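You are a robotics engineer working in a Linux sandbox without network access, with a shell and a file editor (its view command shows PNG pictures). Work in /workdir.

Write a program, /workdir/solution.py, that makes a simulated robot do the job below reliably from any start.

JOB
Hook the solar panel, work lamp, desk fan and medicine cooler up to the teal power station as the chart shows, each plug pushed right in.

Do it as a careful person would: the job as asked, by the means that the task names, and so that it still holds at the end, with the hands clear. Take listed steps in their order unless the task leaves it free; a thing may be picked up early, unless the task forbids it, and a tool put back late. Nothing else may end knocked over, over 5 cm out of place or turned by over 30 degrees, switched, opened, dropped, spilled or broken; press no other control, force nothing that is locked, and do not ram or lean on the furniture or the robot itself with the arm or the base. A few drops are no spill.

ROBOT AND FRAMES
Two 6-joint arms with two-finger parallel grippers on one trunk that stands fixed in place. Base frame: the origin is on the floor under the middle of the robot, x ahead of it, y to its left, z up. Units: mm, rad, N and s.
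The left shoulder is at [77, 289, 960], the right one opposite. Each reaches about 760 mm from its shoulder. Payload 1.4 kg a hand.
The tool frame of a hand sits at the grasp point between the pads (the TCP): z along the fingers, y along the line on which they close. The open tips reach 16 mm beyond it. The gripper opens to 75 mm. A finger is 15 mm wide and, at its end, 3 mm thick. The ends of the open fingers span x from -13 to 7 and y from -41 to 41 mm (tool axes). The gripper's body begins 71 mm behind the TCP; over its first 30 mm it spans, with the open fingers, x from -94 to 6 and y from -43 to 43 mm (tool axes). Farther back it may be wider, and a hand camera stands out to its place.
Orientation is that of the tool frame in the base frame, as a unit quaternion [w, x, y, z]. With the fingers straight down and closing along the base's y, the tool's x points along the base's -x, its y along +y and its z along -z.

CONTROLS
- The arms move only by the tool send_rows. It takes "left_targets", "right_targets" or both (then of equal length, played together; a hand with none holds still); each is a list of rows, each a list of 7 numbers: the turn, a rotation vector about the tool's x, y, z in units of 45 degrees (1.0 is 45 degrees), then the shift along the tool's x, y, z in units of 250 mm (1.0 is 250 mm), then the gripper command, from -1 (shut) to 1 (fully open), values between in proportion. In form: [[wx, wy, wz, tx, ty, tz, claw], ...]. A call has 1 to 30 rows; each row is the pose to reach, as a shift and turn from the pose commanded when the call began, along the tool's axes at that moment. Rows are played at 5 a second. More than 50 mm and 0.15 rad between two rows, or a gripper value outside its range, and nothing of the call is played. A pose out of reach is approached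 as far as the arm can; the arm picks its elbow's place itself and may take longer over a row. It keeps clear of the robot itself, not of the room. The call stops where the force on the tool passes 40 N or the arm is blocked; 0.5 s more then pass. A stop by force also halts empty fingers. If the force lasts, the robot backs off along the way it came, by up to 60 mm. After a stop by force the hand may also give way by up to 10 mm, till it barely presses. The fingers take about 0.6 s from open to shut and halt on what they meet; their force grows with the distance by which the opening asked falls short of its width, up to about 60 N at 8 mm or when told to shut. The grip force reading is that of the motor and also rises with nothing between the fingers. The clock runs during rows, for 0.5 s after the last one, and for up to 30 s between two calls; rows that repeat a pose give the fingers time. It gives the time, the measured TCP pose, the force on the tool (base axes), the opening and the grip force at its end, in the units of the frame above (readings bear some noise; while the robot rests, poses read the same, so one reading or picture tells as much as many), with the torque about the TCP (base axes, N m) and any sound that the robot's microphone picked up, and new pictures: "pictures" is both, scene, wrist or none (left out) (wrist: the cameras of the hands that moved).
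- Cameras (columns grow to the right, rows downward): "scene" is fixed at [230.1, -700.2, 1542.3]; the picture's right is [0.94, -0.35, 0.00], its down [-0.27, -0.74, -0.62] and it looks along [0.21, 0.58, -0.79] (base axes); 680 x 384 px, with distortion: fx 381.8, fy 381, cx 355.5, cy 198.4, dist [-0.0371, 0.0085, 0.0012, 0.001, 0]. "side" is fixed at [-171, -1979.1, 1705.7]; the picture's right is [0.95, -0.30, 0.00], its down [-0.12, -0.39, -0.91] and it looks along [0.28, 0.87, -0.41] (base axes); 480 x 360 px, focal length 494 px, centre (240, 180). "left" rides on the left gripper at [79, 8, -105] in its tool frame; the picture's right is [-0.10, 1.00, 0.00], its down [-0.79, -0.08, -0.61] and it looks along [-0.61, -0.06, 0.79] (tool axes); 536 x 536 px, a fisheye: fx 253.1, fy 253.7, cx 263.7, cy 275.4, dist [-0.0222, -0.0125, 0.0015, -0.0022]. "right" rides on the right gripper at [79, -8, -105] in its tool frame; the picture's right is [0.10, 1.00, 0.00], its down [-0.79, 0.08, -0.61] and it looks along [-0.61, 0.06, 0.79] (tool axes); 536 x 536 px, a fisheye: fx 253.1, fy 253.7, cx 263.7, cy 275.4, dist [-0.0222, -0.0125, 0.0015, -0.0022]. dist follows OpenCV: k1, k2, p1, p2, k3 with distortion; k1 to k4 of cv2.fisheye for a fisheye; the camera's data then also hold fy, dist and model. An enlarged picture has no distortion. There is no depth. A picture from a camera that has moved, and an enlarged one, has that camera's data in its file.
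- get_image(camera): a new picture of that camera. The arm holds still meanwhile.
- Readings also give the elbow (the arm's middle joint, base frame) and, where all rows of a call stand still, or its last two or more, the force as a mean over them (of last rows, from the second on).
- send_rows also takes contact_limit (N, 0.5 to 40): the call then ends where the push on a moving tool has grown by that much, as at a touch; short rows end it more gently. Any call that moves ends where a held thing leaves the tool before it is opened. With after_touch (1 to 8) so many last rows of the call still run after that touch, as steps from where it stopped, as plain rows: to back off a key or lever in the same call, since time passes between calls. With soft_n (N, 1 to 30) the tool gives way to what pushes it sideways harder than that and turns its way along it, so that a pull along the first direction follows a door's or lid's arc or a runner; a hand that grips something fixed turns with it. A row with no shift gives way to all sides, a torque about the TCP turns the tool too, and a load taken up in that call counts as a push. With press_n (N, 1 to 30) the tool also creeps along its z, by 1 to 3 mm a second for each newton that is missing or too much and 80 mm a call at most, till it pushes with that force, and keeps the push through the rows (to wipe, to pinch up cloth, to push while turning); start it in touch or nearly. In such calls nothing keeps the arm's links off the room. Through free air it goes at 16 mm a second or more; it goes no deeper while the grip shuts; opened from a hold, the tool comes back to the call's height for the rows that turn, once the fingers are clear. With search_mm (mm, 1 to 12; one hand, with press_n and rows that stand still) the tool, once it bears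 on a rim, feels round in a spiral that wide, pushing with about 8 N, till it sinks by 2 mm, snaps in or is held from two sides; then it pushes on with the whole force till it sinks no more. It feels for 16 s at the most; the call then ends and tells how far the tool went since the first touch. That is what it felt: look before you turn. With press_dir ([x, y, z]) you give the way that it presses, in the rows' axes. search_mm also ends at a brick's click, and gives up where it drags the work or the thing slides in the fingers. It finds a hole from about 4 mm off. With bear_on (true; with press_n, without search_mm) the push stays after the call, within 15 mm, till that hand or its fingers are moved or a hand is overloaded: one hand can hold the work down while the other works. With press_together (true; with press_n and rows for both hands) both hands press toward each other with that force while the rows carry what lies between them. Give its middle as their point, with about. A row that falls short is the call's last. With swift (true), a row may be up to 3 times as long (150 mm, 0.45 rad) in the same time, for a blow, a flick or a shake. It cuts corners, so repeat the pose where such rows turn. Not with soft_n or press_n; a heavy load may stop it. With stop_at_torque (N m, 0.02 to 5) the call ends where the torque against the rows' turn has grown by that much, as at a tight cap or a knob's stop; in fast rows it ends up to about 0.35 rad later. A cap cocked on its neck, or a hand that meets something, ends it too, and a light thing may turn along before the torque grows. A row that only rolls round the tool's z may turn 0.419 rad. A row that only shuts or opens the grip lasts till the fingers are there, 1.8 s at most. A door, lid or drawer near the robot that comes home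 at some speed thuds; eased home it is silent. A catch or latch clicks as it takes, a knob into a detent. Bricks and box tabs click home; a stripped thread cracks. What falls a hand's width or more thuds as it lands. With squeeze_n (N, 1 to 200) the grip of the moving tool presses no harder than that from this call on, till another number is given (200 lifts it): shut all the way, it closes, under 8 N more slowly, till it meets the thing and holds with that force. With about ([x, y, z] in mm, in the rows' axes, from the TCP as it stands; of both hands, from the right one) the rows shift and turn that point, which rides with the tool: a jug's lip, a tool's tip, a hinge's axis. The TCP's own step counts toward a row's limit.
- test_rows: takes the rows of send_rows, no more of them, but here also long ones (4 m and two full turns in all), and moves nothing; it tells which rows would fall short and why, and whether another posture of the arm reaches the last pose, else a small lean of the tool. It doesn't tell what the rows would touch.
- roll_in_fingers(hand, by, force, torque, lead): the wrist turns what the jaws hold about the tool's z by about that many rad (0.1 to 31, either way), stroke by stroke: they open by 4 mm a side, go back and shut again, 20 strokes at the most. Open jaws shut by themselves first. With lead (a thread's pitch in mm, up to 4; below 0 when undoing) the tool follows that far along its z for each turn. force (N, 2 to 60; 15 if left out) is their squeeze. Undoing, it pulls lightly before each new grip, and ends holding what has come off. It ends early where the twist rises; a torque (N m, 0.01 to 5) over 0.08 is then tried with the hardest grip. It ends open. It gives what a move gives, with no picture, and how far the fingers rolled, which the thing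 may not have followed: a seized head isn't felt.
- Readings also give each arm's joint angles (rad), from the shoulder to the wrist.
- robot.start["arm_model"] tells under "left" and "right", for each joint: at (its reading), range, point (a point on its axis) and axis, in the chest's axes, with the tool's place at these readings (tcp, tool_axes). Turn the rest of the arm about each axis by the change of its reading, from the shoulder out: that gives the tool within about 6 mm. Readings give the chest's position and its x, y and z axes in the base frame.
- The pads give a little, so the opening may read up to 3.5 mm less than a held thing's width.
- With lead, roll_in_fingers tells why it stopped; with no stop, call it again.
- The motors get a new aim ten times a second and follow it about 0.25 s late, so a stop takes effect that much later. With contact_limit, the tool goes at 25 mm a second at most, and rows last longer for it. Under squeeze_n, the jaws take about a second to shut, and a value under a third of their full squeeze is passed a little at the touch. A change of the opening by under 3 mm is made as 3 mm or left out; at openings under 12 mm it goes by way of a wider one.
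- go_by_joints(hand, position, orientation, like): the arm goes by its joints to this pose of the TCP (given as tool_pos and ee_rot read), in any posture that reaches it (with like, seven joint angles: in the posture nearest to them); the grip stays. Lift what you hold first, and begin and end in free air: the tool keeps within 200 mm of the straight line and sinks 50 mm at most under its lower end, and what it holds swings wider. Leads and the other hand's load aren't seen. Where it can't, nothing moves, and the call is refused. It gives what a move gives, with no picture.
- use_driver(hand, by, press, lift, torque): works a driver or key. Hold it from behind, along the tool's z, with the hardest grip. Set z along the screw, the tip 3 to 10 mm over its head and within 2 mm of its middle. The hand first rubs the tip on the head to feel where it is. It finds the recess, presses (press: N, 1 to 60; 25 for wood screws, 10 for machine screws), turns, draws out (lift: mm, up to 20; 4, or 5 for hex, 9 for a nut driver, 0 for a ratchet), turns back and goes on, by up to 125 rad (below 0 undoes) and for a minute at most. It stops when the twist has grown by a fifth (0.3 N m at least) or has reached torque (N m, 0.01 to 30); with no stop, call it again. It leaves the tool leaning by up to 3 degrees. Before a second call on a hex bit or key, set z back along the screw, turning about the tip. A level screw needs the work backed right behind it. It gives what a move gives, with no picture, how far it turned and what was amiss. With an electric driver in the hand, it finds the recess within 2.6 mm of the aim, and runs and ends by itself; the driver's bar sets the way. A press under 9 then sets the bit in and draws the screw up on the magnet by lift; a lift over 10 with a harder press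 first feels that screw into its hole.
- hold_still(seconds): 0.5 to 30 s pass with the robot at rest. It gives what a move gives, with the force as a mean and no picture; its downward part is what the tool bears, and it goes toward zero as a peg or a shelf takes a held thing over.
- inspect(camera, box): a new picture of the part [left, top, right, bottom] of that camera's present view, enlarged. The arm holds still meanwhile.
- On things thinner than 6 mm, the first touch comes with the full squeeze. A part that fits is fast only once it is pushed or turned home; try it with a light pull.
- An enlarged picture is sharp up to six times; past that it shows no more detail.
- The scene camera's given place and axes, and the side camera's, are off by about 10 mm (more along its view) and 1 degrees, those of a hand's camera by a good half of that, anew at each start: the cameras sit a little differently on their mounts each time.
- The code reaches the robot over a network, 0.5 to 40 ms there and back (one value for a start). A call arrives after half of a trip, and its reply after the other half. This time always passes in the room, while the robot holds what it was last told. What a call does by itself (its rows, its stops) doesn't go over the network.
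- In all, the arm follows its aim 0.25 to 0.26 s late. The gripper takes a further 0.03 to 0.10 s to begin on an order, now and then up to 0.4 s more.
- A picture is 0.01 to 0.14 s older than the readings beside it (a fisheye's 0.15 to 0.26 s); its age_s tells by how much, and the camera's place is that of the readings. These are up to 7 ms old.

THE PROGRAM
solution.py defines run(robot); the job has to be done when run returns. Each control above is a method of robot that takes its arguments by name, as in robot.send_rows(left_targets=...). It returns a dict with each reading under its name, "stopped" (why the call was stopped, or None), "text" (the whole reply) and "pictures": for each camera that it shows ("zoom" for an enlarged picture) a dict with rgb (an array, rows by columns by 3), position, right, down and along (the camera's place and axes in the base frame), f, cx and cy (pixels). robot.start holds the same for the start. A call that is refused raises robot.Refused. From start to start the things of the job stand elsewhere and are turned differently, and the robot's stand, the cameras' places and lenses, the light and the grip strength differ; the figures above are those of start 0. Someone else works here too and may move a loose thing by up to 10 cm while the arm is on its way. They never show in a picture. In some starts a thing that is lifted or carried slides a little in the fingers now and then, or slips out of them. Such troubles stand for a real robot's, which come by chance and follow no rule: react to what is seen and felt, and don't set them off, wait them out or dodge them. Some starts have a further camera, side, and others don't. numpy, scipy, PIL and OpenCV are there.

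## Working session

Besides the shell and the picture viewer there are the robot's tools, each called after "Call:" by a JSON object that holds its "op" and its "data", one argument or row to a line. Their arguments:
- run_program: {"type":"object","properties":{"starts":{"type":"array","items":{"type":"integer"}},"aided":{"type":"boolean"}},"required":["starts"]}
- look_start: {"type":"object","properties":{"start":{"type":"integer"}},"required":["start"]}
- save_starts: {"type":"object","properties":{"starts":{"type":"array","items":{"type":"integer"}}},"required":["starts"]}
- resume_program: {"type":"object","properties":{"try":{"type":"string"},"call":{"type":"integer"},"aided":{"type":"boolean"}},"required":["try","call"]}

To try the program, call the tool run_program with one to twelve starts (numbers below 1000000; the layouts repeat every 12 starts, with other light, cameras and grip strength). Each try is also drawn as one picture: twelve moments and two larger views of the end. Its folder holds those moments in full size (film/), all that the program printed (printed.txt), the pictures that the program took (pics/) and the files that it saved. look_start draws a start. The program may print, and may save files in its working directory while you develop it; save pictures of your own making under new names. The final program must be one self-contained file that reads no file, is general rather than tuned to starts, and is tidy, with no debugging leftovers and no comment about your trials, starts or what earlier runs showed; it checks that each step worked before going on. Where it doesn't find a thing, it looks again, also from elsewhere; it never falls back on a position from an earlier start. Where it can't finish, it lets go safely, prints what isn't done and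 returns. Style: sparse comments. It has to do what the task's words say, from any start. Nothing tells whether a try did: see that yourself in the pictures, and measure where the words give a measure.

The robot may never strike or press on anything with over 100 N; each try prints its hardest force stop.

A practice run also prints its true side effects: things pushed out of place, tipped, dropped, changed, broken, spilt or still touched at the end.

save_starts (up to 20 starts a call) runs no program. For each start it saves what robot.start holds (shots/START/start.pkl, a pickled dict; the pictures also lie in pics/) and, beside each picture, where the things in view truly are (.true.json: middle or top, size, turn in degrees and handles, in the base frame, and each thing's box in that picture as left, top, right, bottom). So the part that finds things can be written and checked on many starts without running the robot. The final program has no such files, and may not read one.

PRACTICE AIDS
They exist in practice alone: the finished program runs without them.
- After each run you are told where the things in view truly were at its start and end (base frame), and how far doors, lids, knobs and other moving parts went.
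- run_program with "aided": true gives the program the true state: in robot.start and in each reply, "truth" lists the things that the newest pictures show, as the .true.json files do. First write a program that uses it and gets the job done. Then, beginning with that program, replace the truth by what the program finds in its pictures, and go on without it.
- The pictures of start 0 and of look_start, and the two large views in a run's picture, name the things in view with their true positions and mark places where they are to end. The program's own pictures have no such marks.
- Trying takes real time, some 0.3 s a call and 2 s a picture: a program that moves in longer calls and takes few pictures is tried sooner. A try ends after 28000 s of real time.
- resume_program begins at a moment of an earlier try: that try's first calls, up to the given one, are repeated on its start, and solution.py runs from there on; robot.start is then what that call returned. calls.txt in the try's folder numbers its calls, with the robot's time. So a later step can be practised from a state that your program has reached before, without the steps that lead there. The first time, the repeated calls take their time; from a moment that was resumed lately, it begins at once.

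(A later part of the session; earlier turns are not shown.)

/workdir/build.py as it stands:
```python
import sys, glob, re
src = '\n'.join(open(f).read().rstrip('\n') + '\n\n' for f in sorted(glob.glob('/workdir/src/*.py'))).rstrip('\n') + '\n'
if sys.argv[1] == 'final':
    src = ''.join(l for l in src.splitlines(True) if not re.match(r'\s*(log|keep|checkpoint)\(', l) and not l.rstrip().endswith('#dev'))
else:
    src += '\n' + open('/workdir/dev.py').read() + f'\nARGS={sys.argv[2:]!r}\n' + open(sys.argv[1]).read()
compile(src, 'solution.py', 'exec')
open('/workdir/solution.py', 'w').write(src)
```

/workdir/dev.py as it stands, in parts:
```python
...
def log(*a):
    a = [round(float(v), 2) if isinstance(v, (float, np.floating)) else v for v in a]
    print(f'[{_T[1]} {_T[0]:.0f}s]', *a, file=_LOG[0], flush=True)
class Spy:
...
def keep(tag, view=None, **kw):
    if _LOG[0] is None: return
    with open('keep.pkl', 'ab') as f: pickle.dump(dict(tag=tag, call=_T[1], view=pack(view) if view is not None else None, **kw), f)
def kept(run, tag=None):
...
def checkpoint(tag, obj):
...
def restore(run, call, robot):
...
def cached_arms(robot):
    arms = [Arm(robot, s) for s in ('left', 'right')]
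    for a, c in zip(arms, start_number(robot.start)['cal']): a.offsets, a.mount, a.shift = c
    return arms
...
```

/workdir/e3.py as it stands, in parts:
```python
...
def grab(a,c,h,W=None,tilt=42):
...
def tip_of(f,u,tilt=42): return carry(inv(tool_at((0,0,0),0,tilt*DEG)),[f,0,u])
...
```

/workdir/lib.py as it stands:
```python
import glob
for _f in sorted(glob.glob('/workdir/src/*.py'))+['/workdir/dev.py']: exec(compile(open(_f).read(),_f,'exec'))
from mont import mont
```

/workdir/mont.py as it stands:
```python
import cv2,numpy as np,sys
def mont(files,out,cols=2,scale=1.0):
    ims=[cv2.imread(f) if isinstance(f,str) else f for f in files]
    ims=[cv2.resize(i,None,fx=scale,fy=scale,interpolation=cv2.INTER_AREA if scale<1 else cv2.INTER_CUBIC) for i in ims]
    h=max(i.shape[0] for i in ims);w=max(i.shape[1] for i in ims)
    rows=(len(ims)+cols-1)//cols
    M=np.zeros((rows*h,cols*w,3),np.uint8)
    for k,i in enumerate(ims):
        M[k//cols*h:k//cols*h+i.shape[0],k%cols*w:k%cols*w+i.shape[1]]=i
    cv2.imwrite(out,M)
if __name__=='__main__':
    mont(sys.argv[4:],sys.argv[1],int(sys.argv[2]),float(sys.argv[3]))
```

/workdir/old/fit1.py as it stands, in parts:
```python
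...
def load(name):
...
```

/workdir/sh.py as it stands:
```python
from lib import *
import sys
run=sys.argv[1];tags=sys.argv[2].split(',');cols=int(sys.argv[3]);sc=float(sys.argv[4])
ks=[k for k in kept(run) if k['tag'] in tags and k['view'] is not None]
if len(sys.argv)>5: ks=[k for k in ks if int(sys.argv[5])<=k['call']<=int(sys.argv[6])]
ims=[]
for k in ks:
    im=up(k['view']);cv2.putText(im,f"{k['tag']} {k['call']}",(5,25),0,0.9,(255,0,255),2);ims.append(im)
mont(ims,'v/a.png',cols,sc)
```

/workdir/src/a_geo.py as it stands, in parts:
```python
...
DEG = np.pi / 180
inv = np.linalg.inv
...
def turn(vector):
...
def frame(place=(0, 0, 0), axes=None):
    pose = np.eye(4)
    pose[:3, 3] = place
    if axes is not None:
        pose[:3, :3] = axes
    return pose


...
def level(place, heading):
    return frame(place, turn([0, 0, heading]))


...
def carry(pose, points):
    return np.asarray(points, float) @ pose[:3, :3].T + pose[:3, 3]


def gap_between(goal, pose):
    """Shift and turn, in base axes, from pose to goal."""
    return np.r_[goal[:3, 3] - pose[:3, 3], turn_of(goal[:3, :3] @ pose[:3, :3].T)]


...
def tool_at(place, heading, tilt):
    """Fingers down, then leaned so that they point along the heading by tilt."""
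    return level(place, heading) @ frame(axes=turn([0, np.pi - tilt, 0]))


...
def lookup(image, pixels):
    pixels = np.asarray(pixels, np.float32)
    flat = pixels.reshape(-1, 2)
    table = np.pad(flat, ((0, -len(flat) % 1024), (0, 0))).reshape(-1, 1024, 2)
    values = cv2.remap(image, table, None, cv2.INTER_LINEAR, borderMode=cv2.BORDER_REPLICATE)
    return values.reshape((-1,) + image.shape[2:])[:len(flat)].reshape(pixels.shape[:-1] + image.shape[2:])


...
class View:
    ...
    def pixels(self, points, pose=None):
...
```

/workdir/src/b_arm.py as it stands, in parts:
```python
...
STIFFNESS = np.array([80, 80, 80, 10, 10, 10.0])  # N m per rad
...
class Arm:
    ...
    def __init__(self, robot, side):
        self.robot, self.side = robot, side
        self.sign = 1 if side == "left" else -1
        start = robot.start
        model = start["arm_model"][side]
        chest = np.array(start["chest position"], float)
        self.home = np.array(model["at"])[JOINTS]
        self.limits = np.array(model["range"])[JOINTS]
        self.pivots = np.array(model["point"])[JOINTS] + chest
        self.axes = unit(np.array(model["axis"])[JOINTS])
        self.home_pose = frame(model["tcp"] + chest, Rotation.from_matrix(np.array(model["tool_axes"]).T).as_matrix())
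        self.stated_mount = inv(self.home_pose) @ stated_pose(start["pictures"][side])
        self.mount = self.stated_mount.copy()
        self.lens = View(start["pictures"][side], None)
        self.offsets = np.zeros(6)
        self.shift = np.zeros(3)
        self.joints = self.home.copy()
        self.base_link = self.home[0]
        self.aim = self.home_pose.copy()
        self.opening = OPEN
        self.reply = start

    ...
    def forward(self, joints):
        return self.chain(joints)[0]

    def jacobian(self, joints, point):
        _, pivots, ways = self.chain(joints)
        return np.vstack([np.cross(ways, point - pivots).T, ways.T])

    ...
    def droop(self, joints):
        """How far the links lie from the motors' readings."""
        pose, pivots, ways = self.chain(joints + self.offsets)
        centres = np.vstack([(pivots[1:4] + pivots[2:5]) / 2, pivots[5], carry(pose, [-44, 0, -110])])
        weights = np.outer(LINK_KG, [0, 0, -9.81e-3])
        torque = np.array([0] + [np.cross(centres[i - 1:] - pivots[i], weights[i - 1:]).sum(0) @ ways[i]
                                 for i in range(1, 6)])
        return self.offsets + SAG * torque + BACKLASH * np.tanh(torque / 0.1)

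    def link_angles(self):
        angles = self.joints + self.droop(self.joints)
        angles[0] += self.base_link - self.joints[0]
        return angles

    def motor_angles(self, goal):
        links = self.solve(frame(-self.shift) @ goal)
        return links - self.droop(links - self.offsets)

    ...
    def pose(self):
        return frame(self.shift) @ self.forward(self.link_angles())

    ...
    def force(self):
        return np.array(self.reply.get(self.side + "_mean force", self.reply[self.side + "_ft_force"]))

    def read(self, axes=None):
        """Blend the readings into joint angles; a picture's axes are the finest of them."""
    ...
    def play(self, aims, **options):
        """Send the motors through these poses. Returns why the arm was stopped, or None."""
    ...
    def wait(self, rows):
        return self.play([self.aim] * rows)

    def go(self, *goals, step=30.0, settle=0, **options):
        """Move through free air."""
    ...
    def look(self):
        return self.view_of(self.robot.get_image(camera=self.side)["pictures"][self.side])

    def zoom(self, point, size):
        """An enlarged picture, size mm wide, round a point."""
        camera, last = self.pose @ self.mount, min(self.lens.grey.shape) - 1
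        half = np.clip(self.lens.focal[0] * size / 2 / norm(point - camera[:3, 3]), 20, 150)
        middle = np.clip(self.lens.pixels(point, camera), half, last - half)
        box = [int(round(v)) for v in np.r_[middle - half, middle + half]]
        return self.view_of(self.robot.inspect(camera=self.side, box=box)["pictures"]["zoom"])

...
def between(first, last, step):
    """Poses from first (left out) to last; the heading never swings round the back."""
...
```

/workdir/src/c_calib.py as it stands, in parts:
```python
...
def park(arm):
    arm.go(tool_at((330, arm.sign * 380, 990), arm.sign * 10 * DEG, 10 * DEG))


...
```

Call:
{"op": "resume_program", "data": {
  "try": "008_start0",
  "call": 24,
  "aided": true
}}

```text
start 0: the program ran to its end; ended at 69 s after 28 calls; force stops 0; side effects: none; picture: runs/009_start0/film.png
truly, at the start (base frame, mm): yellow lead middle [366.0, -251.0, 744.0]; yellow round plug middle [376.0, -63.0, 748.0], turned -3.0 degrees; yellow round plug middle [356.0, -440.0, 748.0], turned 177.0 degrees; white lead middle [448.0, -234.0, 744.0]; white slim plug middle [435.0, -47.0, 747.0], turned 4.0 degrees; white wide plug middle [460.0, -423.0, 747.0], turned -176.0 degrees; blue lead middle [433.0, 201.0, 744.0]; blue wide plug middle [418.0, 389.0, 747.0], turned 5.0 degrees; blue slim plug middle [448.0, 14.0, 747.0], turned -176.0 degrees; red lead middle [332.0, 199.0, 744.0]; red round plug middle [331.0, 388.0, 748.0], turned 0.0 degrees; red round plug middle [332.0, 10.0, 748.0], turned -180.0 degrees; work lamp middle [596.0, 151.0, 814.0], turned -98.0 degrees; teal power station middle [611.0, -28.0, 819.0], turned -91.0 degrees; solar panel middle [631.0, 302.0, 883.0], turned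 -90.0 degrees; desk fan middle [586.0, -214.0, 827.0], turned -89.0 degrees
truly, at the end (base frame, mm): yellow lead middle [408.0, -225.0, 752.0]; yellow round plug middle [526.0, -101.0, 780.0], turned -91.0 degrees; yellow round plug middle [358.0, -423.0, 749.0], turned -175.0 degrees; white lead middle [448.0, -234.0, 744.0]; white slim plug middle [435.0, -47.0, 747.0], turned 4.0 degrees; white wide plug middle [460.0, -423.0, 747.0], turned -176.0 degrees; blue lead middle [433.0, 201.0, 744.0]; blue slim plug middle [448.0, 14.0, 747.0], turned -176.0 degrees; red lead middle [332.0, 199.0, 744.0]; red round plug middle [332.0, 10.0, 748.0], turned -180.0 degrees; teal power station middle [611.0, -28.0, 819.0], turned -91.0 degrees; desk fan middle [586.0, -214.0, 827.0], turned -89.0 degrees; work lamp middle [596.0, 151.0, 814.0], turned -98.0 degrees; medicine cooler middle [600.0, -353.0, 804.0], turned -90.0 degrees; solar panel middle [631.0, 302.0, 883.0], turned -90.0 degrees; hook-up chart middle [856.0, -52.0, 901.0], turned -89.0 degrees
```

```bash
cd /workdir && r=$(ls runs | tail -1); echo $r; cat runs/$r/log.txt | sed 's/pos \[[^]]*\] off \[[^]]*\]//; s/cmd \[[^]]*\] \[[^]]*\]//' | cut -c1-250; python3 sh.py $r w,own 4 0.6
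```

```text
009_start0
[25 41s] d=0.0 F=[1, 0, 0] tip [0.06 1.47 3.29]  [ 0.18 -0.44  0.03]  F [-2.1 -2.   0.2] T [0.03, -0.07, -0.02] gap 12.0 60.2
[26 42s] d=0.0 F=[3, 0, 0] tip [0.72 1.01 3.64]  [ 0.15 -0.58 -0.08]  F [-3.6 -0.2 -0.9] T [-0.02, 0.03, -0.01] gap 12.0 59.7
[27 43s] d=0.0 F=[3, 0, -1] tip [0.49 0.93 3.28]  [ 0.13 -0.53 -0.06]  F [-2.8  0.1  1.1] T [-0.06, 0.04, 0.01] gap 12.0 60.5
[28 44s] d=0.0 F=[3, 0, -2] tip [0.52 0.18 2.63]  [ 0.02 -0.38  0.04]  F [-1.5  0.7  0.9] T [0.02, 0.0, -0.02] gap 12.0 60.7
[29 45s] d=0.0 F=[3, 0, -3] tip [-1.27 -2.43 -3.56]  [-0.26  0.37 -0.14]  F [-0.9 -0.4  1. ] T [-0.02, 0.03, 0.05] gap 12.0 60.0
[31 47s] d=0.0 F=[4, 0, 0] tip [ 0.92 -2.31 -1.17]  [-0.17 -0.19 -0.26]  F [-3.1 -0.8 -2. ] T [0.05, 0.0, 0.02] gap 12.0 60.0
[32 48s] d=0.0 F=[6, 0, 0] tip [ 3.85 -0.8   1.18]  [ 0.18 -0.78 -0.33]  F [-1.9 -0.1 -3.1] T [0.01, 0.16, 0.03] gap 12.0 59.3
[33 49s] d=1.7 F=[8, 0, 0] tip [ 4.39 -1.04  1.25]  [ 0.18 -0.83 -0.34]  F [-7.9 -0.2 -3.1] T [-0.02, 0.07, -0.04] gap 12.0 59.6
[35 50s] d=1.7 F=[10, 0, 0] tip [ 5.   -1.1   1.69]  [ 0.15 -0.96 -0.39]  F [-7.8 -1.  -1.8] T [0.01, 0.13, 0.01] gap 12.0 60.2
[36 51s] d=1.8 F=[12, 0, 0] tip [ 5.83 -1.48  2.32]  [ 0.2  -1.11 -0.49]  F [-10.7  -0.5  -3. ] T [0.01, 0.16, 0.0] gap 12.0 60.0
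[37 52s] d=2.0 F=[14, 0, 0] tip [ 6.78 -1.6   2.67]  [ 0.31 -1.26 -0.54]  F [-11.1   0.1  -3.1] T [-0.01, 0.21, -0.01] gap 12.0 60.0
[38 54s] d=2.5 F=[16, 0, 0] tip [ 7.73 -1.83  3.29]  [ 0.29 -1.48 -0.55]  F [-11.6   0.8  -3.8] T [-0.05, 0.32, 0.04] gap 12.0 59.9
[40 55s] d=2.9 F=[18, 0, 0] tip [ 8.75 -2.08  3.4 ]  [ 0.36 -1.6  -0.63]  F [-15.3   0.4  -4.1] T [0.04, 0.28, 0.04] gap 12.0 60.4
[41 56s] d=3.4 F=[20, 0, 0] tip [ 9.9  -2.52  3.55]  [ 0.37 -1.76 -0.76]  F [-17.7   0.5  -4.4] T [-0.01, 0.27, 0.02] gap 12.0 60.1
[42 57s] d=4.0 F=[22, 0, 0] tip [10.62 -2.6   4.06]  [ 0.3  -1.93 -0.76]  F [-19.6   0.3  -3.7] T [0.03, 0.38, 0.07] gap 12.0 59.9
[44 60s] d=6.8 F=[14, 0, 0] tip [ 8.96 -2.58  2.43]  [ 0.02 -1.21 -0.43]  F [-15.4  -0.7  -2.3] T [-0.04, 0.15, 0.0] gap 12.0 59.9
[45 62s] d=7.1 F=[7, 0, 0] tip [ 7.67 -2.49  1.19]  [-0.16 -0.5  -0.3 ]  F [-9.  -1.1 -1.6] T [0.03, 0.04, 0.0] gap 12.0 60.3
[46 64s] d=7.7 F=[0, 0, 0] tip [ 6.02 -2.07  0.09]  [-0.19  0.08 -0.13]  F [-1.1  0.3  1. ] T [-0.04, -0.03, 0.04] gap 12.0 59.6
```

View /workdir/v/a.png

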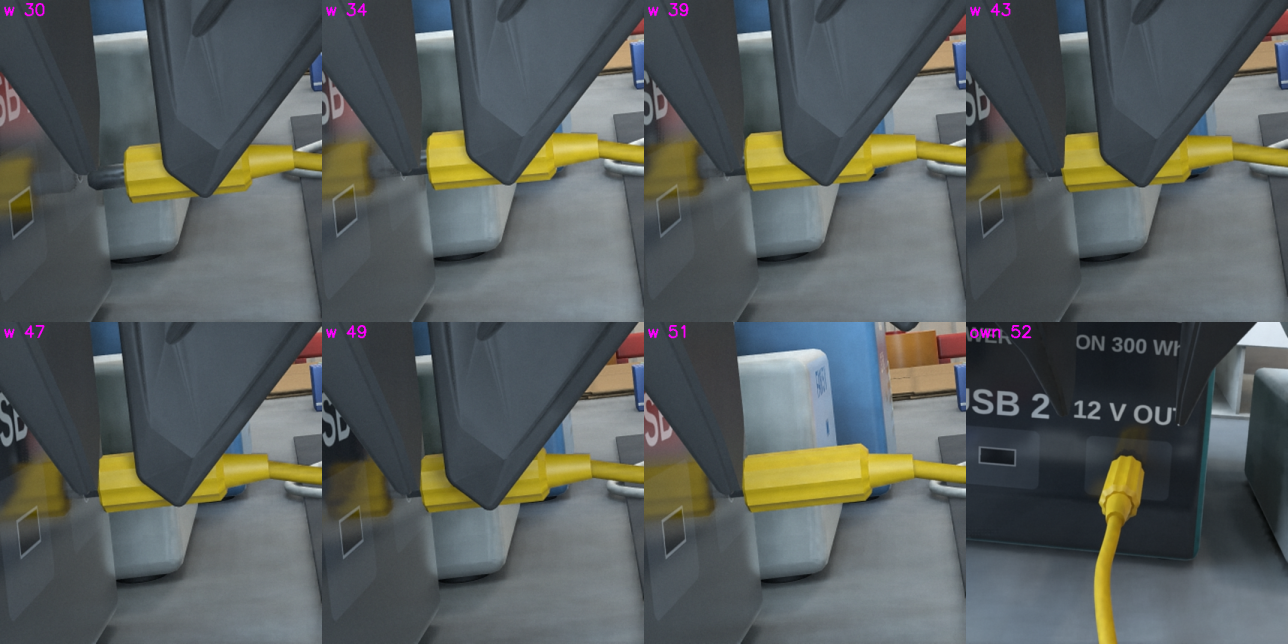

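```bash
cd /workdir && python3 - <<'E'
s=open('/workdir/src/b_arm.py').read()
s=s.replace('''                                 for i in range(1, 6)])
''','''                                 for i in range(1, 6)]) - self.load
''').replace('''        self.shift = np.zeros(3)
''','''        self.shift = np.zeros(3)
        self.load = np.zeros(6)
''')
open('/workdir/src/b_arm.py','w').write(s)
E
cat >> ex.py <<'E'
class Push:
    def __init__(s,a,S,f,u,length,W=None):
        s.a,s.S,s.f,s.u,s.length,s.W=a,S,f,u,length,W;s.tip=tip_of(f,-u)
    def G(s,p,rot=(0,0,0)): return s.S@frame(p,turn(np.array(rot)*DEG))@tool_at((-s.f,0,s.u),0,42*DEG)
    def at(s): return carry(inv(s.S)@s.a.pose,s.tip)
    def cmd(s,p,F,dq=0,rot=(0,0,0)):
        a=s.a;g=s.G(p,rot);a.load=a.jacobian(a.link_angles(),carry(a.pose,s.tip)-a.shift)[:3].T@s.S[:3,:3]@F/1000
        return a.forward(a.motor_angles(g)+a.load/STIFFNESS+dq)
    def st(s,t):
        a=s.a;log(t,'tip',s.at(),'rot',gap_between(a.pose,s.G((0,0,0)))[3:]/DEG,'F',a.force,a.reply[a.side+'_torque'],a.gap)
    def push(s,p,F,amp=0,rows=8,rot=(0,0,0)):
        a=s.a;aims=between(a.aim,s.cmd(p,F,rot=rot),8)
        if amp:
            for k in range(rows):
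                ph=k*np.pi/2;aims.append(s.cmd(p,np.array(F)+amp*np.array([0,np.cos(ph),np.sin(ph)])*min(1,(rows-k)/5),rot=rot))
        aims+=[s.cmd(p,F,rot=rot)]*3
        r=a.play(aims);s.st(f'p={np.array(p,float)} F={F} amp={amp}');return r
    def see(s): keep('w',s.W.zoom(carry(s.S,[-20,0,0]),70))
E
cat ex.py > e3.py; cat >> e3.py <<'E'
def run(robot):
    robot=Spy(robot);L,R=arms=restore('008_start0',24,robot)
    for a in arms:a.load=np.zeros(6)
    L.go(tool_at((505,-10,822),-90*DEG,62*DEG)@frame([0,-25,0]),settle=1)
    P=Push(R,level([540.3,-108.5,778],-1*DEG),33.5,9,9.5,L)
    P.push((0,-1,0),[3,0,0],2);P.see()
    for F in(4,6,8,10,12,14,16,18,20,10,0):
        P.push(P.at(),[F,0,0],3 if F else 0);checkpoint('',arms)
        if F%4==0:P.see()
    R.opening=30;R.wait(4)
    R.go(frame([-20,0,40])@R.pose,step=8,settle=3);P.see()
E
python3 build.py e3.py
cat > last.sh <<'E'
cd /workdir; r=$(ls runs | tail -1); echo $r; grep -v CHECKPOINT runs/$r/log.txt | cut -c1-260; tail -5 runs/$r/printed.txt; python3 sh.py $r ${1:-w,own} ${2:-4} ${3:-0.6}
E
```

```text
(no output)
```

Call:
{"op": "resume_program", "data": {
  "try": "008_start0",
  "call": 24,
  "aided": true
}}

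```text
start 0: the program ran to its end; ended at 86 s after 23 calls; force stops 0; side effects: none; picture: runs/010_start0/film.png
truly, at the start (base frame, mm): yellow lead middle [366.0, -251.0, 744.0]; yellow round plug middle [376.0, -63.0, 748.0], turned -3.0 degrees; yellow round plug middle [356.0, -440.0, 748.0], turned 177.0 degrees; white lead middle [448.0, -234.0, 744.0]; white slim plug middle [435.0, -47.0, 747.0], turned 4.0 degrees; white wide plug middle [460.0, -423.0, 747.0], turned -176.0 degrees; blue lead middle [433.0, 201.0, 744.0]; blue wide plug middle [418.0, 389.0, 747.0], turned 5.0 degrees; blue slim plug middle [448.0, 14.0, 747.0], turned -176.0 degrees; red lead middle [332.0, 199.0, 744.0]; red round plug middle [331.0, 388.0, 748.0], turned 0.0 degrees; red round plug middle [332.0, 10.0, 748.0], turned -180.0 degrees; work lamp middle [596.0, 151.0, 814.0], turned -98.0 degrees; teal power station middle [611.0, -28.0, 819.0], turned -91.0 degrees; solar panel middle [631.0, 302.0, 883.0], turned -90.0 degrees; desk fan middle [586.0, -214.0, 827.0], turned -89.0 degrees
truly, at the end (base frame, mm): yellow lead middle [416.0, -229.0, 752.0]; yellow round plug middle [544.0, -114.0, 780.0], turned -89.0 degrees; yellow round plug middle [358.0, -423.0, 749.0], turned -175.0 degrees; white lead middle [448.0, -234.0, 744.0]; white slim plug middle [435.0, -47.0, 747.0], turned 4.0 degrees; white wide plug middle [460.0, -423.0, 747.0], turned -176.0 degrees; blue lead middle [433.0, 201.0, 744.0]; blue slim plug middle [448.0, 14.0, 747.0], turned -176.0 degrees; red lead middle [332.0, 199.0, 744.0]; red round plug middle [332.0, 10.0, 748.0], turned -180.0 degrees; desk fan middle [586.0, -214.0, 827.0], turned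 -89.0 degrees; teal power station middle [620.0, -34.0, 819.0], turned -85.0 degrees; work lamp middle [596.0, 151.0, 814.0], turned -98.0 degrees; medicine cooler middle [600.0, -353.0, 804.0], turned -90.0 degrees; hook-up chart middle [856.0, -52.0, 901.0], turned -89.0 degrees; solar panel middle [631.0, 302.0, 883.0], turned -90.0 degrees
```

```bash
sh /workdir/last.sh
```

```text
010_start0
[26 45s] p=[ 0. -1.  0.] F=[3, 0, 0] amp=2 tip [-0.35  0.12  1.84] rot [ 0.16 -0.43  0.19] F [-4.01 -0.64 -0.81] [0.02, -0.01, 0.02] 12.0
[28 48s] p=[-0.35  0.12  1.84] F=[4, 0, 0] amp=3 tip [-0.3   0.45  2.25] rot [ 0.22 -0.25  0.09] F [-3.08 -0.5  -1.43] [-0.01, 0.04, 0.02] 12.0
[30 51s] p=[-0.3   0.45  2.25] F=[6, 0, 0] amp=3 tip [-0.4   0.44  2.07] rot [ 0.19 -0.16  0.12] F [-6.29 -1.25 -1.58] [0.09, 0.08, 0.04] 12.0
[31 54s] p=[-0.4   0.44  2.07] F=[8, 0, 0] amp=3 tip [-0.41 -0.8   1.71] rot [-0.1  -0.1  -0.07] F [-8.93 -1.25 -1.75] [0.04, 0.09, -0.03] 12.0
[33 58s] p=[-0.41 -0.8   1.71] F=[10, 0, 0] amp=3 tip [-0.11 -1.21  1.41] rot [-0.   -0.06 -0.07] F [-8.27  0.2  -2.65] [-0.03, 0.15, 0.0] 12.0
[34 61s] p=[-0.11 -1.21  1.41] F=[12, 0, 0] amp=3 tip [ 1.91 -0.82 -0.46] rot [ 0.61 -0.19  0.06] F [-7.72  0.34 -4.22] [0.03, 0.26, 0.04] 12.0
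[36 64s] p=[ 1.91 -0.82 -0.46] F=[14, 0, 0] amp=3 tip [ 3.06 -0.95 -0.96] rot [ 0.57 -0.4  -0.06] F [-12.49  -0.49  -2.97] [0.06, 0.17, 0.08] 12.0
[37 68s] p=[ 3.06 -0.95 -0.96] F=[16, 0, 0] amp=3 tip [ 3.5  -1.41 -1.04] rot [ 0.5  -0.38 -0.14] F [-15.9   -0.98  -2.16] [0.04, 0.18, 0.06] 12.0
[39 71s] p=[ 3.5  -1.41 -1.04] F=[18, 0, 0] amp=3 tip [ 9.18 -5.07 -1.02] rot [ 0.64 -1.25 -0.77] F [-15.19  -0.48  -4.16] [0.04, 0.19, 0.03] 12.0
[40 75s] p=[ 9.18 -5.07 -1.02] F=[20, 0, 0] amp=3 tip [ 22.01 -12.71  -1.03] rot [ 0.8  -2.22 -1.2 ] F [-14.28  -1.71  -7.58] [0.12, 0.27, 0.2] 12.0
[42 79s] p=[ 22.01 -12.71  -1.03] F=[10, 0, 0] amp=3 tip [ 23.08 -12.2   -0.74] rot [ 0.1  -0.88 -0.06] F [-8.31 -0.05 -2.27] [0.02, 0.08, 0.08] 12.0
[43 82s] p=[ 23.08 -12.2   -0.74] F=[0, 0, 0] amp=0 tip [ 24.04 -12.83   0.21] rot [ 0.1  -0.42 -0.04] F [ 0.83  0.   -1.78] [0.03, 0.02, 0.06] 12.0
```

View /workdir/v/a.png

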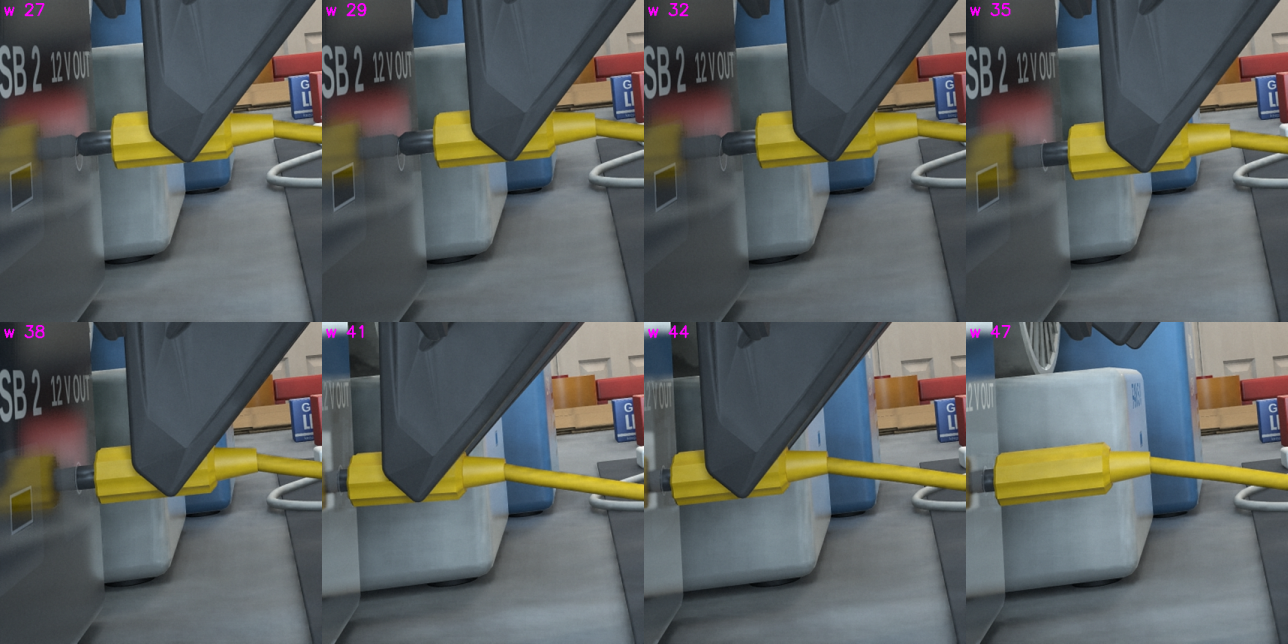

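```bash
cd /workdir && cat > side.py <<'E'
from lib import *
import sys
run=sys.argv[1];x,y,h=map(float,sys.argv[2:5]);sel=[int(c) for c in sys.argv[5:]]
S=level([x,y,778],h*DEG);out=[]
for k in kept(run,'w'):
    if sel and k['call'] not in sel: continue
    v=k['view'];zz,xx=np.mgrid[15:-15:-.1,10:-55:-.1]
    im=np.ascontiguousarray(lookup(v.rgb,v.pixels(carry(S,np.dstack([xx,0*xx,zz]))))[...,::-1].astype(np.uint8))
    for i in range(0,650,50):
        for j in range(0,300,50): cv2.circle(im,(i,j),3 if (i,j)==(100,150) else 1,(0,0,255),-1)
    cv2.putText(im,str(k['call']),(5,25),0,0.9,(255,0,255),2);out.append(im)
print(carry(inv(S),v.pose[:3,3]))
mont(out,'v/a.png',2 if len(out)<5 else 3,1 if len(out)<5 else .75)
E
python3 side.py 010_start0 540.3 -108.5 -1 27 32 35 38
```

```text
[-47.83 228.04  20.96]
```

View /workdir/v/a.png

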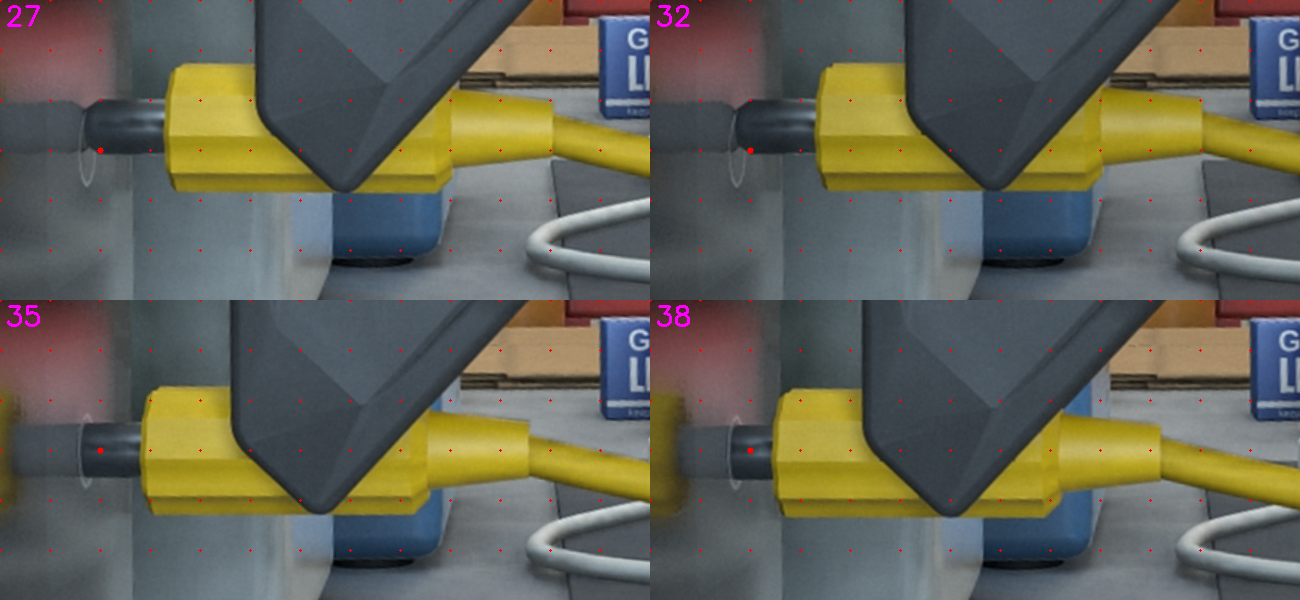

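```bash
cd /workdir && sed -i "s/        a=s.a;log(t,'tip'/        a=s.a;keep('k',q=a.joints,qc=a.solve(a.aim,a.joints),J=a.jacobian(a.joints,a.forward(a.joints)[:3,3]),F=a.force,T=a.reply[a.side+'_torque']);log(t,'tip'/" ex.py && cat ex.py > e3.py; cat >> e3.py <<'E'
def run(robot):
    robot=Spy(robot);L,R=arms=restore('008_start0',24,robot)
    for a in arms:a.load=np.zeros(6)
    L.go(tool_at((505,-10,822),-90*DEG,62*DEG)@frame([0,-25,0]),settle=1)
    P=Push(R,level([540.3,-108.5,778],-1*DEG),33.5,9,9.5,L)
    def Q(p): return R.motor_angles(P.G(p))
    log('dq per 10mm',1000*(Q((0,0,0))-Q((-10,0,0))))
    for step in(8,4,2):
        for end in(-8,-6,-4):
            R.play(between(R.aim,R.forward(Q((-32,0,0))),10))
            R.play([R.forward(Q((d,0,0))) for d in np.arange(end-24,end+.1,step)])
            log(step,end,'res',1000*(Q((end,0,0))-R.joints),P.at()-[end,0,0])
    D=Q((-4,0,0))-R.joints
    R.play(between(R.aim,R.forward(Q((-32,0,0))),10));log('back',1000*(Q((-32,0,0))-R.joints))
    R.play([R.forward(Q((d,-.5,-.3))+D) for d in np.arange(-22,2.1,2)]);P.st('in');P.see();checkpoint('in',arms)
    fz=0;fy=0
    for F in(3,5,7,9,11,13,15,17,19,21,23,10,0):
        P.push(P.at(),[F,round(fy,1),round(fz,1)]);checkpoint('',arms)
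        fz+=.5*R.force[2];fy+=.3*R.force[1]
        if F in(11,17,23,0):P.see()
        if P.at()[0]>13:break
    P.see()
E
python3 build.py e3.py
```

```text
(no output)
```

Call:
{"op": "resume_program", "data": {
  "try": "008_start0",
  "call": 24
}}

```text
start 0: the program ran to its end; ended at 93 s after 37 calls; force stops 0; side effects: pw yellow lead a is still touched; picture: runs/011_start0/film.png
truly, at the start (base frame, mm): yellow lead middle [366.0, -251.0, 744.0]; yellow round plug middle [376.0, -63.0, 748.0], turned -3.0 degrees; yellow round plug middle [356.0, -440.0, 748.0], turned 177.0 degrees; white lead middle [448.0, -234.0, 744.0]; white slim plug middle [435.0, -47.0, 747.0], turned 4.0 degrees; white wide plug middle [460.0, -423.0, 747.0], turned -176.0 degrees; blue lead middle [433.0, 201.0, 744.0]; blue wide plug middle [418.0, 389.0, 747.0], turned 5.0 degrees; blue slim plug middle [448.0, 14.0, 747.0], turned -176.0 degrees; red lead middle [332.0, 199.0, 744.0]; red round plug middle [331.0, 388.0, 748.0], turned 0.0 degrees; red round plug middle [332.0, 10.0, 748.0], turned -180.0 degrees; work lamp middle [596.0, 151.0, 814.0], turned -98.0 degrees; teal power station middle [611.0, -28.0, 819.0], turned -91.0 degrees; solar panel middle [631.0, 302.0, 883.0], turned -90.0 degrees; desk fan middle [586.0, -214.0, 827.0], turned -89.0 degrees
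truly, at the end (base frame, mm): yellow lead middle [413.0, -226.0, 751.0]; yellow round plug middle [536.0, -105.0, 779.0], turned -92.0 degrees; yellow round plug middle [358.0, -423.0, 749.0], turned -175.0 degrees; white lead middle [448.0, -234.0, 744.0]; white slim plug middle [435.0, -47.0, 747.0], turned 4.0 degrees; white wide plug middle [460.0, -423.0, 747.0], turned -176.0 degrees; blue lead middle [433.0, 201.0, 744.0]; blue slim plug middle [448.0, 14.0, 747.0], turned -176.0 degrees; red lead middle [332.0, 199.0, 744.0]; red round plug middle [332.0, 10.0, 748.0], turned -180.0 degrees; teal power station middle [615.0, -29.0, 819.0], turned -89.0 degrees; desk fan middle [586.0, -214.0, 827.0], turned -89.0 degrees; work lamp middle [596.0, 151.0, 814.0], turned -98.0 degrees; medicine cooler middle [600.0, -353.0, 804.0], turned -90.0 degrees; hook-up chart middle [856.0, -52.0, 901.0], turned -89.0 degrees; solar panel middle [631.0, 302.0, 883.0], turned -90.0 degrees
```

```bash
sh /workdir/last.sh | sed 's/np.float64//g'
```

```text
011_start0
[25 41s] dq per 10mm [-12.13  24.01 -44.81  17.13  -7.46 -10.21]
[27 44s] 8 -8 res [ -3.62  14.11 -12.54   2.59  -6.94  -4.32] [-2.4   0.89  3.51]
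[29 46s] 8 -6 res [ -3.75  13.4  -13.08   5.32  -7.01  -4.22] [-2.2   1.09  3.38]
[31 49s] 8 -4 res [ -2.84  12.55 -13.81   6.15  -6.47  -2.53] [-2.25  0.6   2.83]
[33 52s] 4 -8 res [-3.8  11.35 -9.5   2.68 -7.34 -4.25] [-1.82  1.26  3.17]
[35 55s] 4 -6 res [-5.54 10.88 -9.44  3.06 -8.32 -4.73] [-2.11  1.95  3.07]
[37 58s] 4 -4 res [ -5.39  12.7  -11.88   4.1   -8.35  -4.57] [-2.4   1.69  3.33]
[39 62s] 2 -8 res [ -4.51  13.07 -11.02   2.4   -7.23  -4.43] [-2.27  1.44  3.48]
[41 66s] 2 -6 res [ -3.87  10.47 -10.21   4.6   -6.79  -4.3 ] [-1.88  1.41  2.77]
[43 70s] 2 -4 res [ -4.86  10.64 -11.68   4.34  -8.26  -4.01] [-2.5   1.32  2.41]
[44 72s] back [  4.38 -13.58   7.55 -12.04   8.32   9.02]
[45 75s] in tip [-0.63 -1.67 -2.05] rot [-0.08  0.49  0.16] F [-1.8  0.   1.2] [-0.03, 0.0, -0.02] 12.0
[47 77s] p=[-0.63 -1.67 -2.05] F=[3, 0, 0] amp=0 tip [ 0.55  0.28 -0.22] rot [ 0.15 -0.02  0.14] F [-1.94 -0.04  0.29] [-0.01, 0.04, 0.01] 12.0
[48 78s] p=[ 0.55  0.28 -0.22] F=[5, (-0.0), (0.1)] amp=0 tip [ 0.6   0.19 -0.08] rot [ 0.08 -0.05  0.17] F [-3.9   0.06 -1.5 ] [0.01, 0.13, 0.03] 12.0
[49 80s] p=[ 0.6   0.19 -0.08] F=[7, (0.0), (-0.6)] amp=0 tip [ 0.85  0.22 -0.44] rot [ 0.08 -0.08  0.18] F [-5.52  0.34 -1.76] [-0.01, 0.15, -0.01] 12.0
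[50 82s] p=[ 0.85  0.22 -0.44] F=[9, (0.1), (-1.5)] amp=0 tip [ 1.42  0.03 -0.82] rot [ 0.12 -0.2   0.01] F [-7.31 -0.22 -0.56] [0.05, 0.11, 0.07] 12.0
[51 83s] p=[ 1.42  0.03 -0.82] F=[11, (0.0), (-1.8)] amp=0 tip [ 1.94 -0.53 -0.73] rot [ 0.21 -0.2  -0.03] F [-8.61  0.71 -1.5 ] [-0.03, 0.13, 0.04] 12.0
[53 85s] p=[ 1.94 -0.53 -0.73] F=[13, (0.3), (-2.5)] amp=0 tip [ 2.53 -0.54 -0.79] rot [ 0.22 -0.35 -0.09] F [-11.43  -0.07  -0.69] [-0.01, 0.11, 0.03] 12.0
[54 86s] p=[ 2.53 -0.54 -0.79] F=[15, (0.2), (-2.9)] amp=0 tip [ 3.24 -0.85 -1.08] rot [ 0.19 -0.39 -0.15] F [-13.63  -0.4    0.02] [0.03, 0.09, 0.04] 12.0
[55 88s] p=[ 3.24 -0.85 -1.08] F=[17, (0.1), (-2.8)] amp=0 tip [ 3.32 -1.08 -1.14] rot [ 0.19 -0.39 -0.18] F [-13.73   0.78  -0.37] [-0.03, 0.22, 0.04] 12.0
[57 90s] p=[ 3.32 -1.08 -1.14] F=[19, (0.3), (-3.0)] amp=0 tip [ 3.94 -1.67 -1.26] rot [ 0.21 -0.47 -0.18] F [-16.49   0.53  -0.04] [-0.01, 0.2, -0.01] 12.0
[58 91s] p=[ 3.94 -1.67 -1.26] F=[21, (0.5), (-3.1)] amp=0 tip [11.91 -5.16 -1.24] rot [ 1.01 -1.42 -0.73] F [-12.73   0.46  -5.54] [-0.04, 0.35, 0.1] 12.0
[59 93s] REPLY send_rows ['heard: snap']
[59 93s] p=[11.91 -5.16 -1.24] F=[23, (0.6), (-5.8)] amp=0 tip [14.78 -5.91 -1.36] rot [ 0.65 -1.31 -0.64] F [-19.23  -0.41   0.26] [0.01, 0.16, 0.04] 12.0
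```

```bash
cd /workdir
cat >> ex.py <<'E'
def plug_in(R,L,S,length,down=0.6,top=30):
    P=Push(R,S,24+length-.4,9,length,L);Q=lambda p:R.motor_angles(P.G(p))
    R.go(frame([0,0,30])@P.G((-60,0,0)),P.G((-32,0,0)))
    R.play([R.forward(Q((d,0,0))) for d in np.arange(-26,-3.9,2)]);D=Q((-4,0,0))-R.joints
    keep('own',R.zoom(S[:3,3],110),pose=R.pose,gap=R.gap,S=S)
    for y,z in((0,0),(0,1.5),(0,-1.5),(1.5,0),(-1.5,0),(0,3),(0,-3),(2,2),(-2,2),(2,-2),(-2,-2)):
        R.load[:]=0;R.play(between(R.aim,R.forward(Q((-28,0,0))),10))
        R.play([R.forward(Q((d,y,z))+D) for d in np.arange(-22,.1,2)]);P.st(f'in {y} {z}')
        P.push((0,y,z),[6,0,-1])
        if P.at()[0]>0.9:break
    keep('own',R.zoom(S[:3,3],110),pose=R.pose,gap=R.gap,S=S);checkpoint('in',[L,R])
    for F in range(9,top+1,3):
        P.push(P.at(),[F,0,round(-down*F,1)])
        if 'snap' in R.reply['text'] or P.at()[0]>length+8:break
    log({k:v for k,v in R.reply.items() if 'snap' in str(v) and k!='text'})
    P.push(P.at(),[F/2,0,round(-down*F/2,1)]);P.push(P.at(),[0,0,0]);keep('own',R.zoom(S[:3,3],110),pose=R.pose,gap=R.gap,S=S)
    R.opening=32;R.wait(4);R.go(frame([-15,0,50])@R.pose,step=10,settle=2);keep('own',R.zoom(S[:3,3],110),pose=R.pose,gap=R.gap,S=S)
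    R.go(frame([-60,0,60])@R.pose)
E
cat ex.py > e3.py; cat >> e3.py <<'E'
def run(robot):
    robot=Spy(robot);L,R=arms=cached_arms(robot)
    park(L)
    grab(R,(431,-54.9),94);checkpoint('held',arms)
    plug_in(R,L,level([529,-222.6,777.4],0.5*DEG),6.5)
    grab(R,(373.8,-72.7),87);checkpoint('held',arms)
    plug_in(R,L,level([512.4,-341,777.6],0*DEG),9.5)
    R.opening=75;R.go(tool_at((380,-260,940),0,0),settle=3);keep('own',R.look());checkpoint('end',arms)
E
python3 build.py e3.py
```

```text
(no output)
```

Call:
{"op": "run_program", "data": {
  "starts": [0],
  "aided": true
}}

```text
start 0: the program ran to its end; ended at 176 s after 87 calls; force stops 0; side effects: none; picture: runs/012_start0/film.png
truly, at the start (base frame, mm): yellow lead middle [366.0, -251.0, 744.0]; yellow round plug middle [376.0, -63.0, 748.0], turned -3.0 degrees; yellow round plug middle [356.0, -440.0, 748.0], turned 177.0 degrees; white lead middle [448.0, -234.0, 744.0]; white slim plug middle [435.0, -47.0, 747.0], turned 4.0 degrees; white wide plug middle [460.0, -423.0, 747.0], turned -176.0 degrees; blue lead middle [433.0, 201.0, 744.0]; blue wide plug middle [418.0, 389.0, 747.0], turned 5.0 degrees; blue slim plug middle [448.0, 14.0, 747.0], turned -176.0 degrees; red lead middle [332.0, 199.0, 744.0]; red round plug middle [331.0, 388.0, 748.0], turned 0.0 degrees; red round plug middle [332.0, 10.0, 748.0], turned -180.0 degrees; work lamp middle [596.0, 151.0, 814.0], turned -98.0 degrees; teal power station middle [611.0, -28.0, 819.0], turned -91.0 degrees; solar panel middle [631.0, 302.0, 883.0], turned -90.0 degrees; desk fan middle [586.0, -214.0, 827.0], turned -89.0 degrees
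truly, at the end (base frame, mm): yellow lead middle [404.0, -301.0, 754.0]; yellow round plug middle [500.0, -333.0, 779.0], turned -90.0 degrees; yellow round plug middle [356.0, -441.0, 749.0], turned 177.0 degrees; white lead middle [443.0, -265.0, 747.0]; white slim plug middle [512.0, -215.0, 774.0], turned -89.0 degrees; white wide plug middle [460.0, -423.0, 747.0], turned -177.0 degrees; blue lead middle [433.0, 201.0, 744.0]; blue wide plug middle [418.0, 389.0, 747.0], turned 5.0 degrees; blue slim plug middle [448.0, 14.0, 747.0], turned -176.0 degrees; red lead middle [332.0, 199.0, 744.0]; red round plug middle [331.0, 388.0, 748.0], turned 0.0 degrees; red round plug middle [332.0, 10.0, 748.0], turned -180.0 degrees; desk fan middle [586.0, -214.0, 827.0], turned -89.0 degrees; medicine cooler middle [600.0, -353.0, 804.0], turned -90.0 degrees; teal power station middle [611.0, -28.0, 819.0], turned -91.0 degrees; solar panel middle [631.0, 302.0, 883.0], turned -90.0 degrees
```

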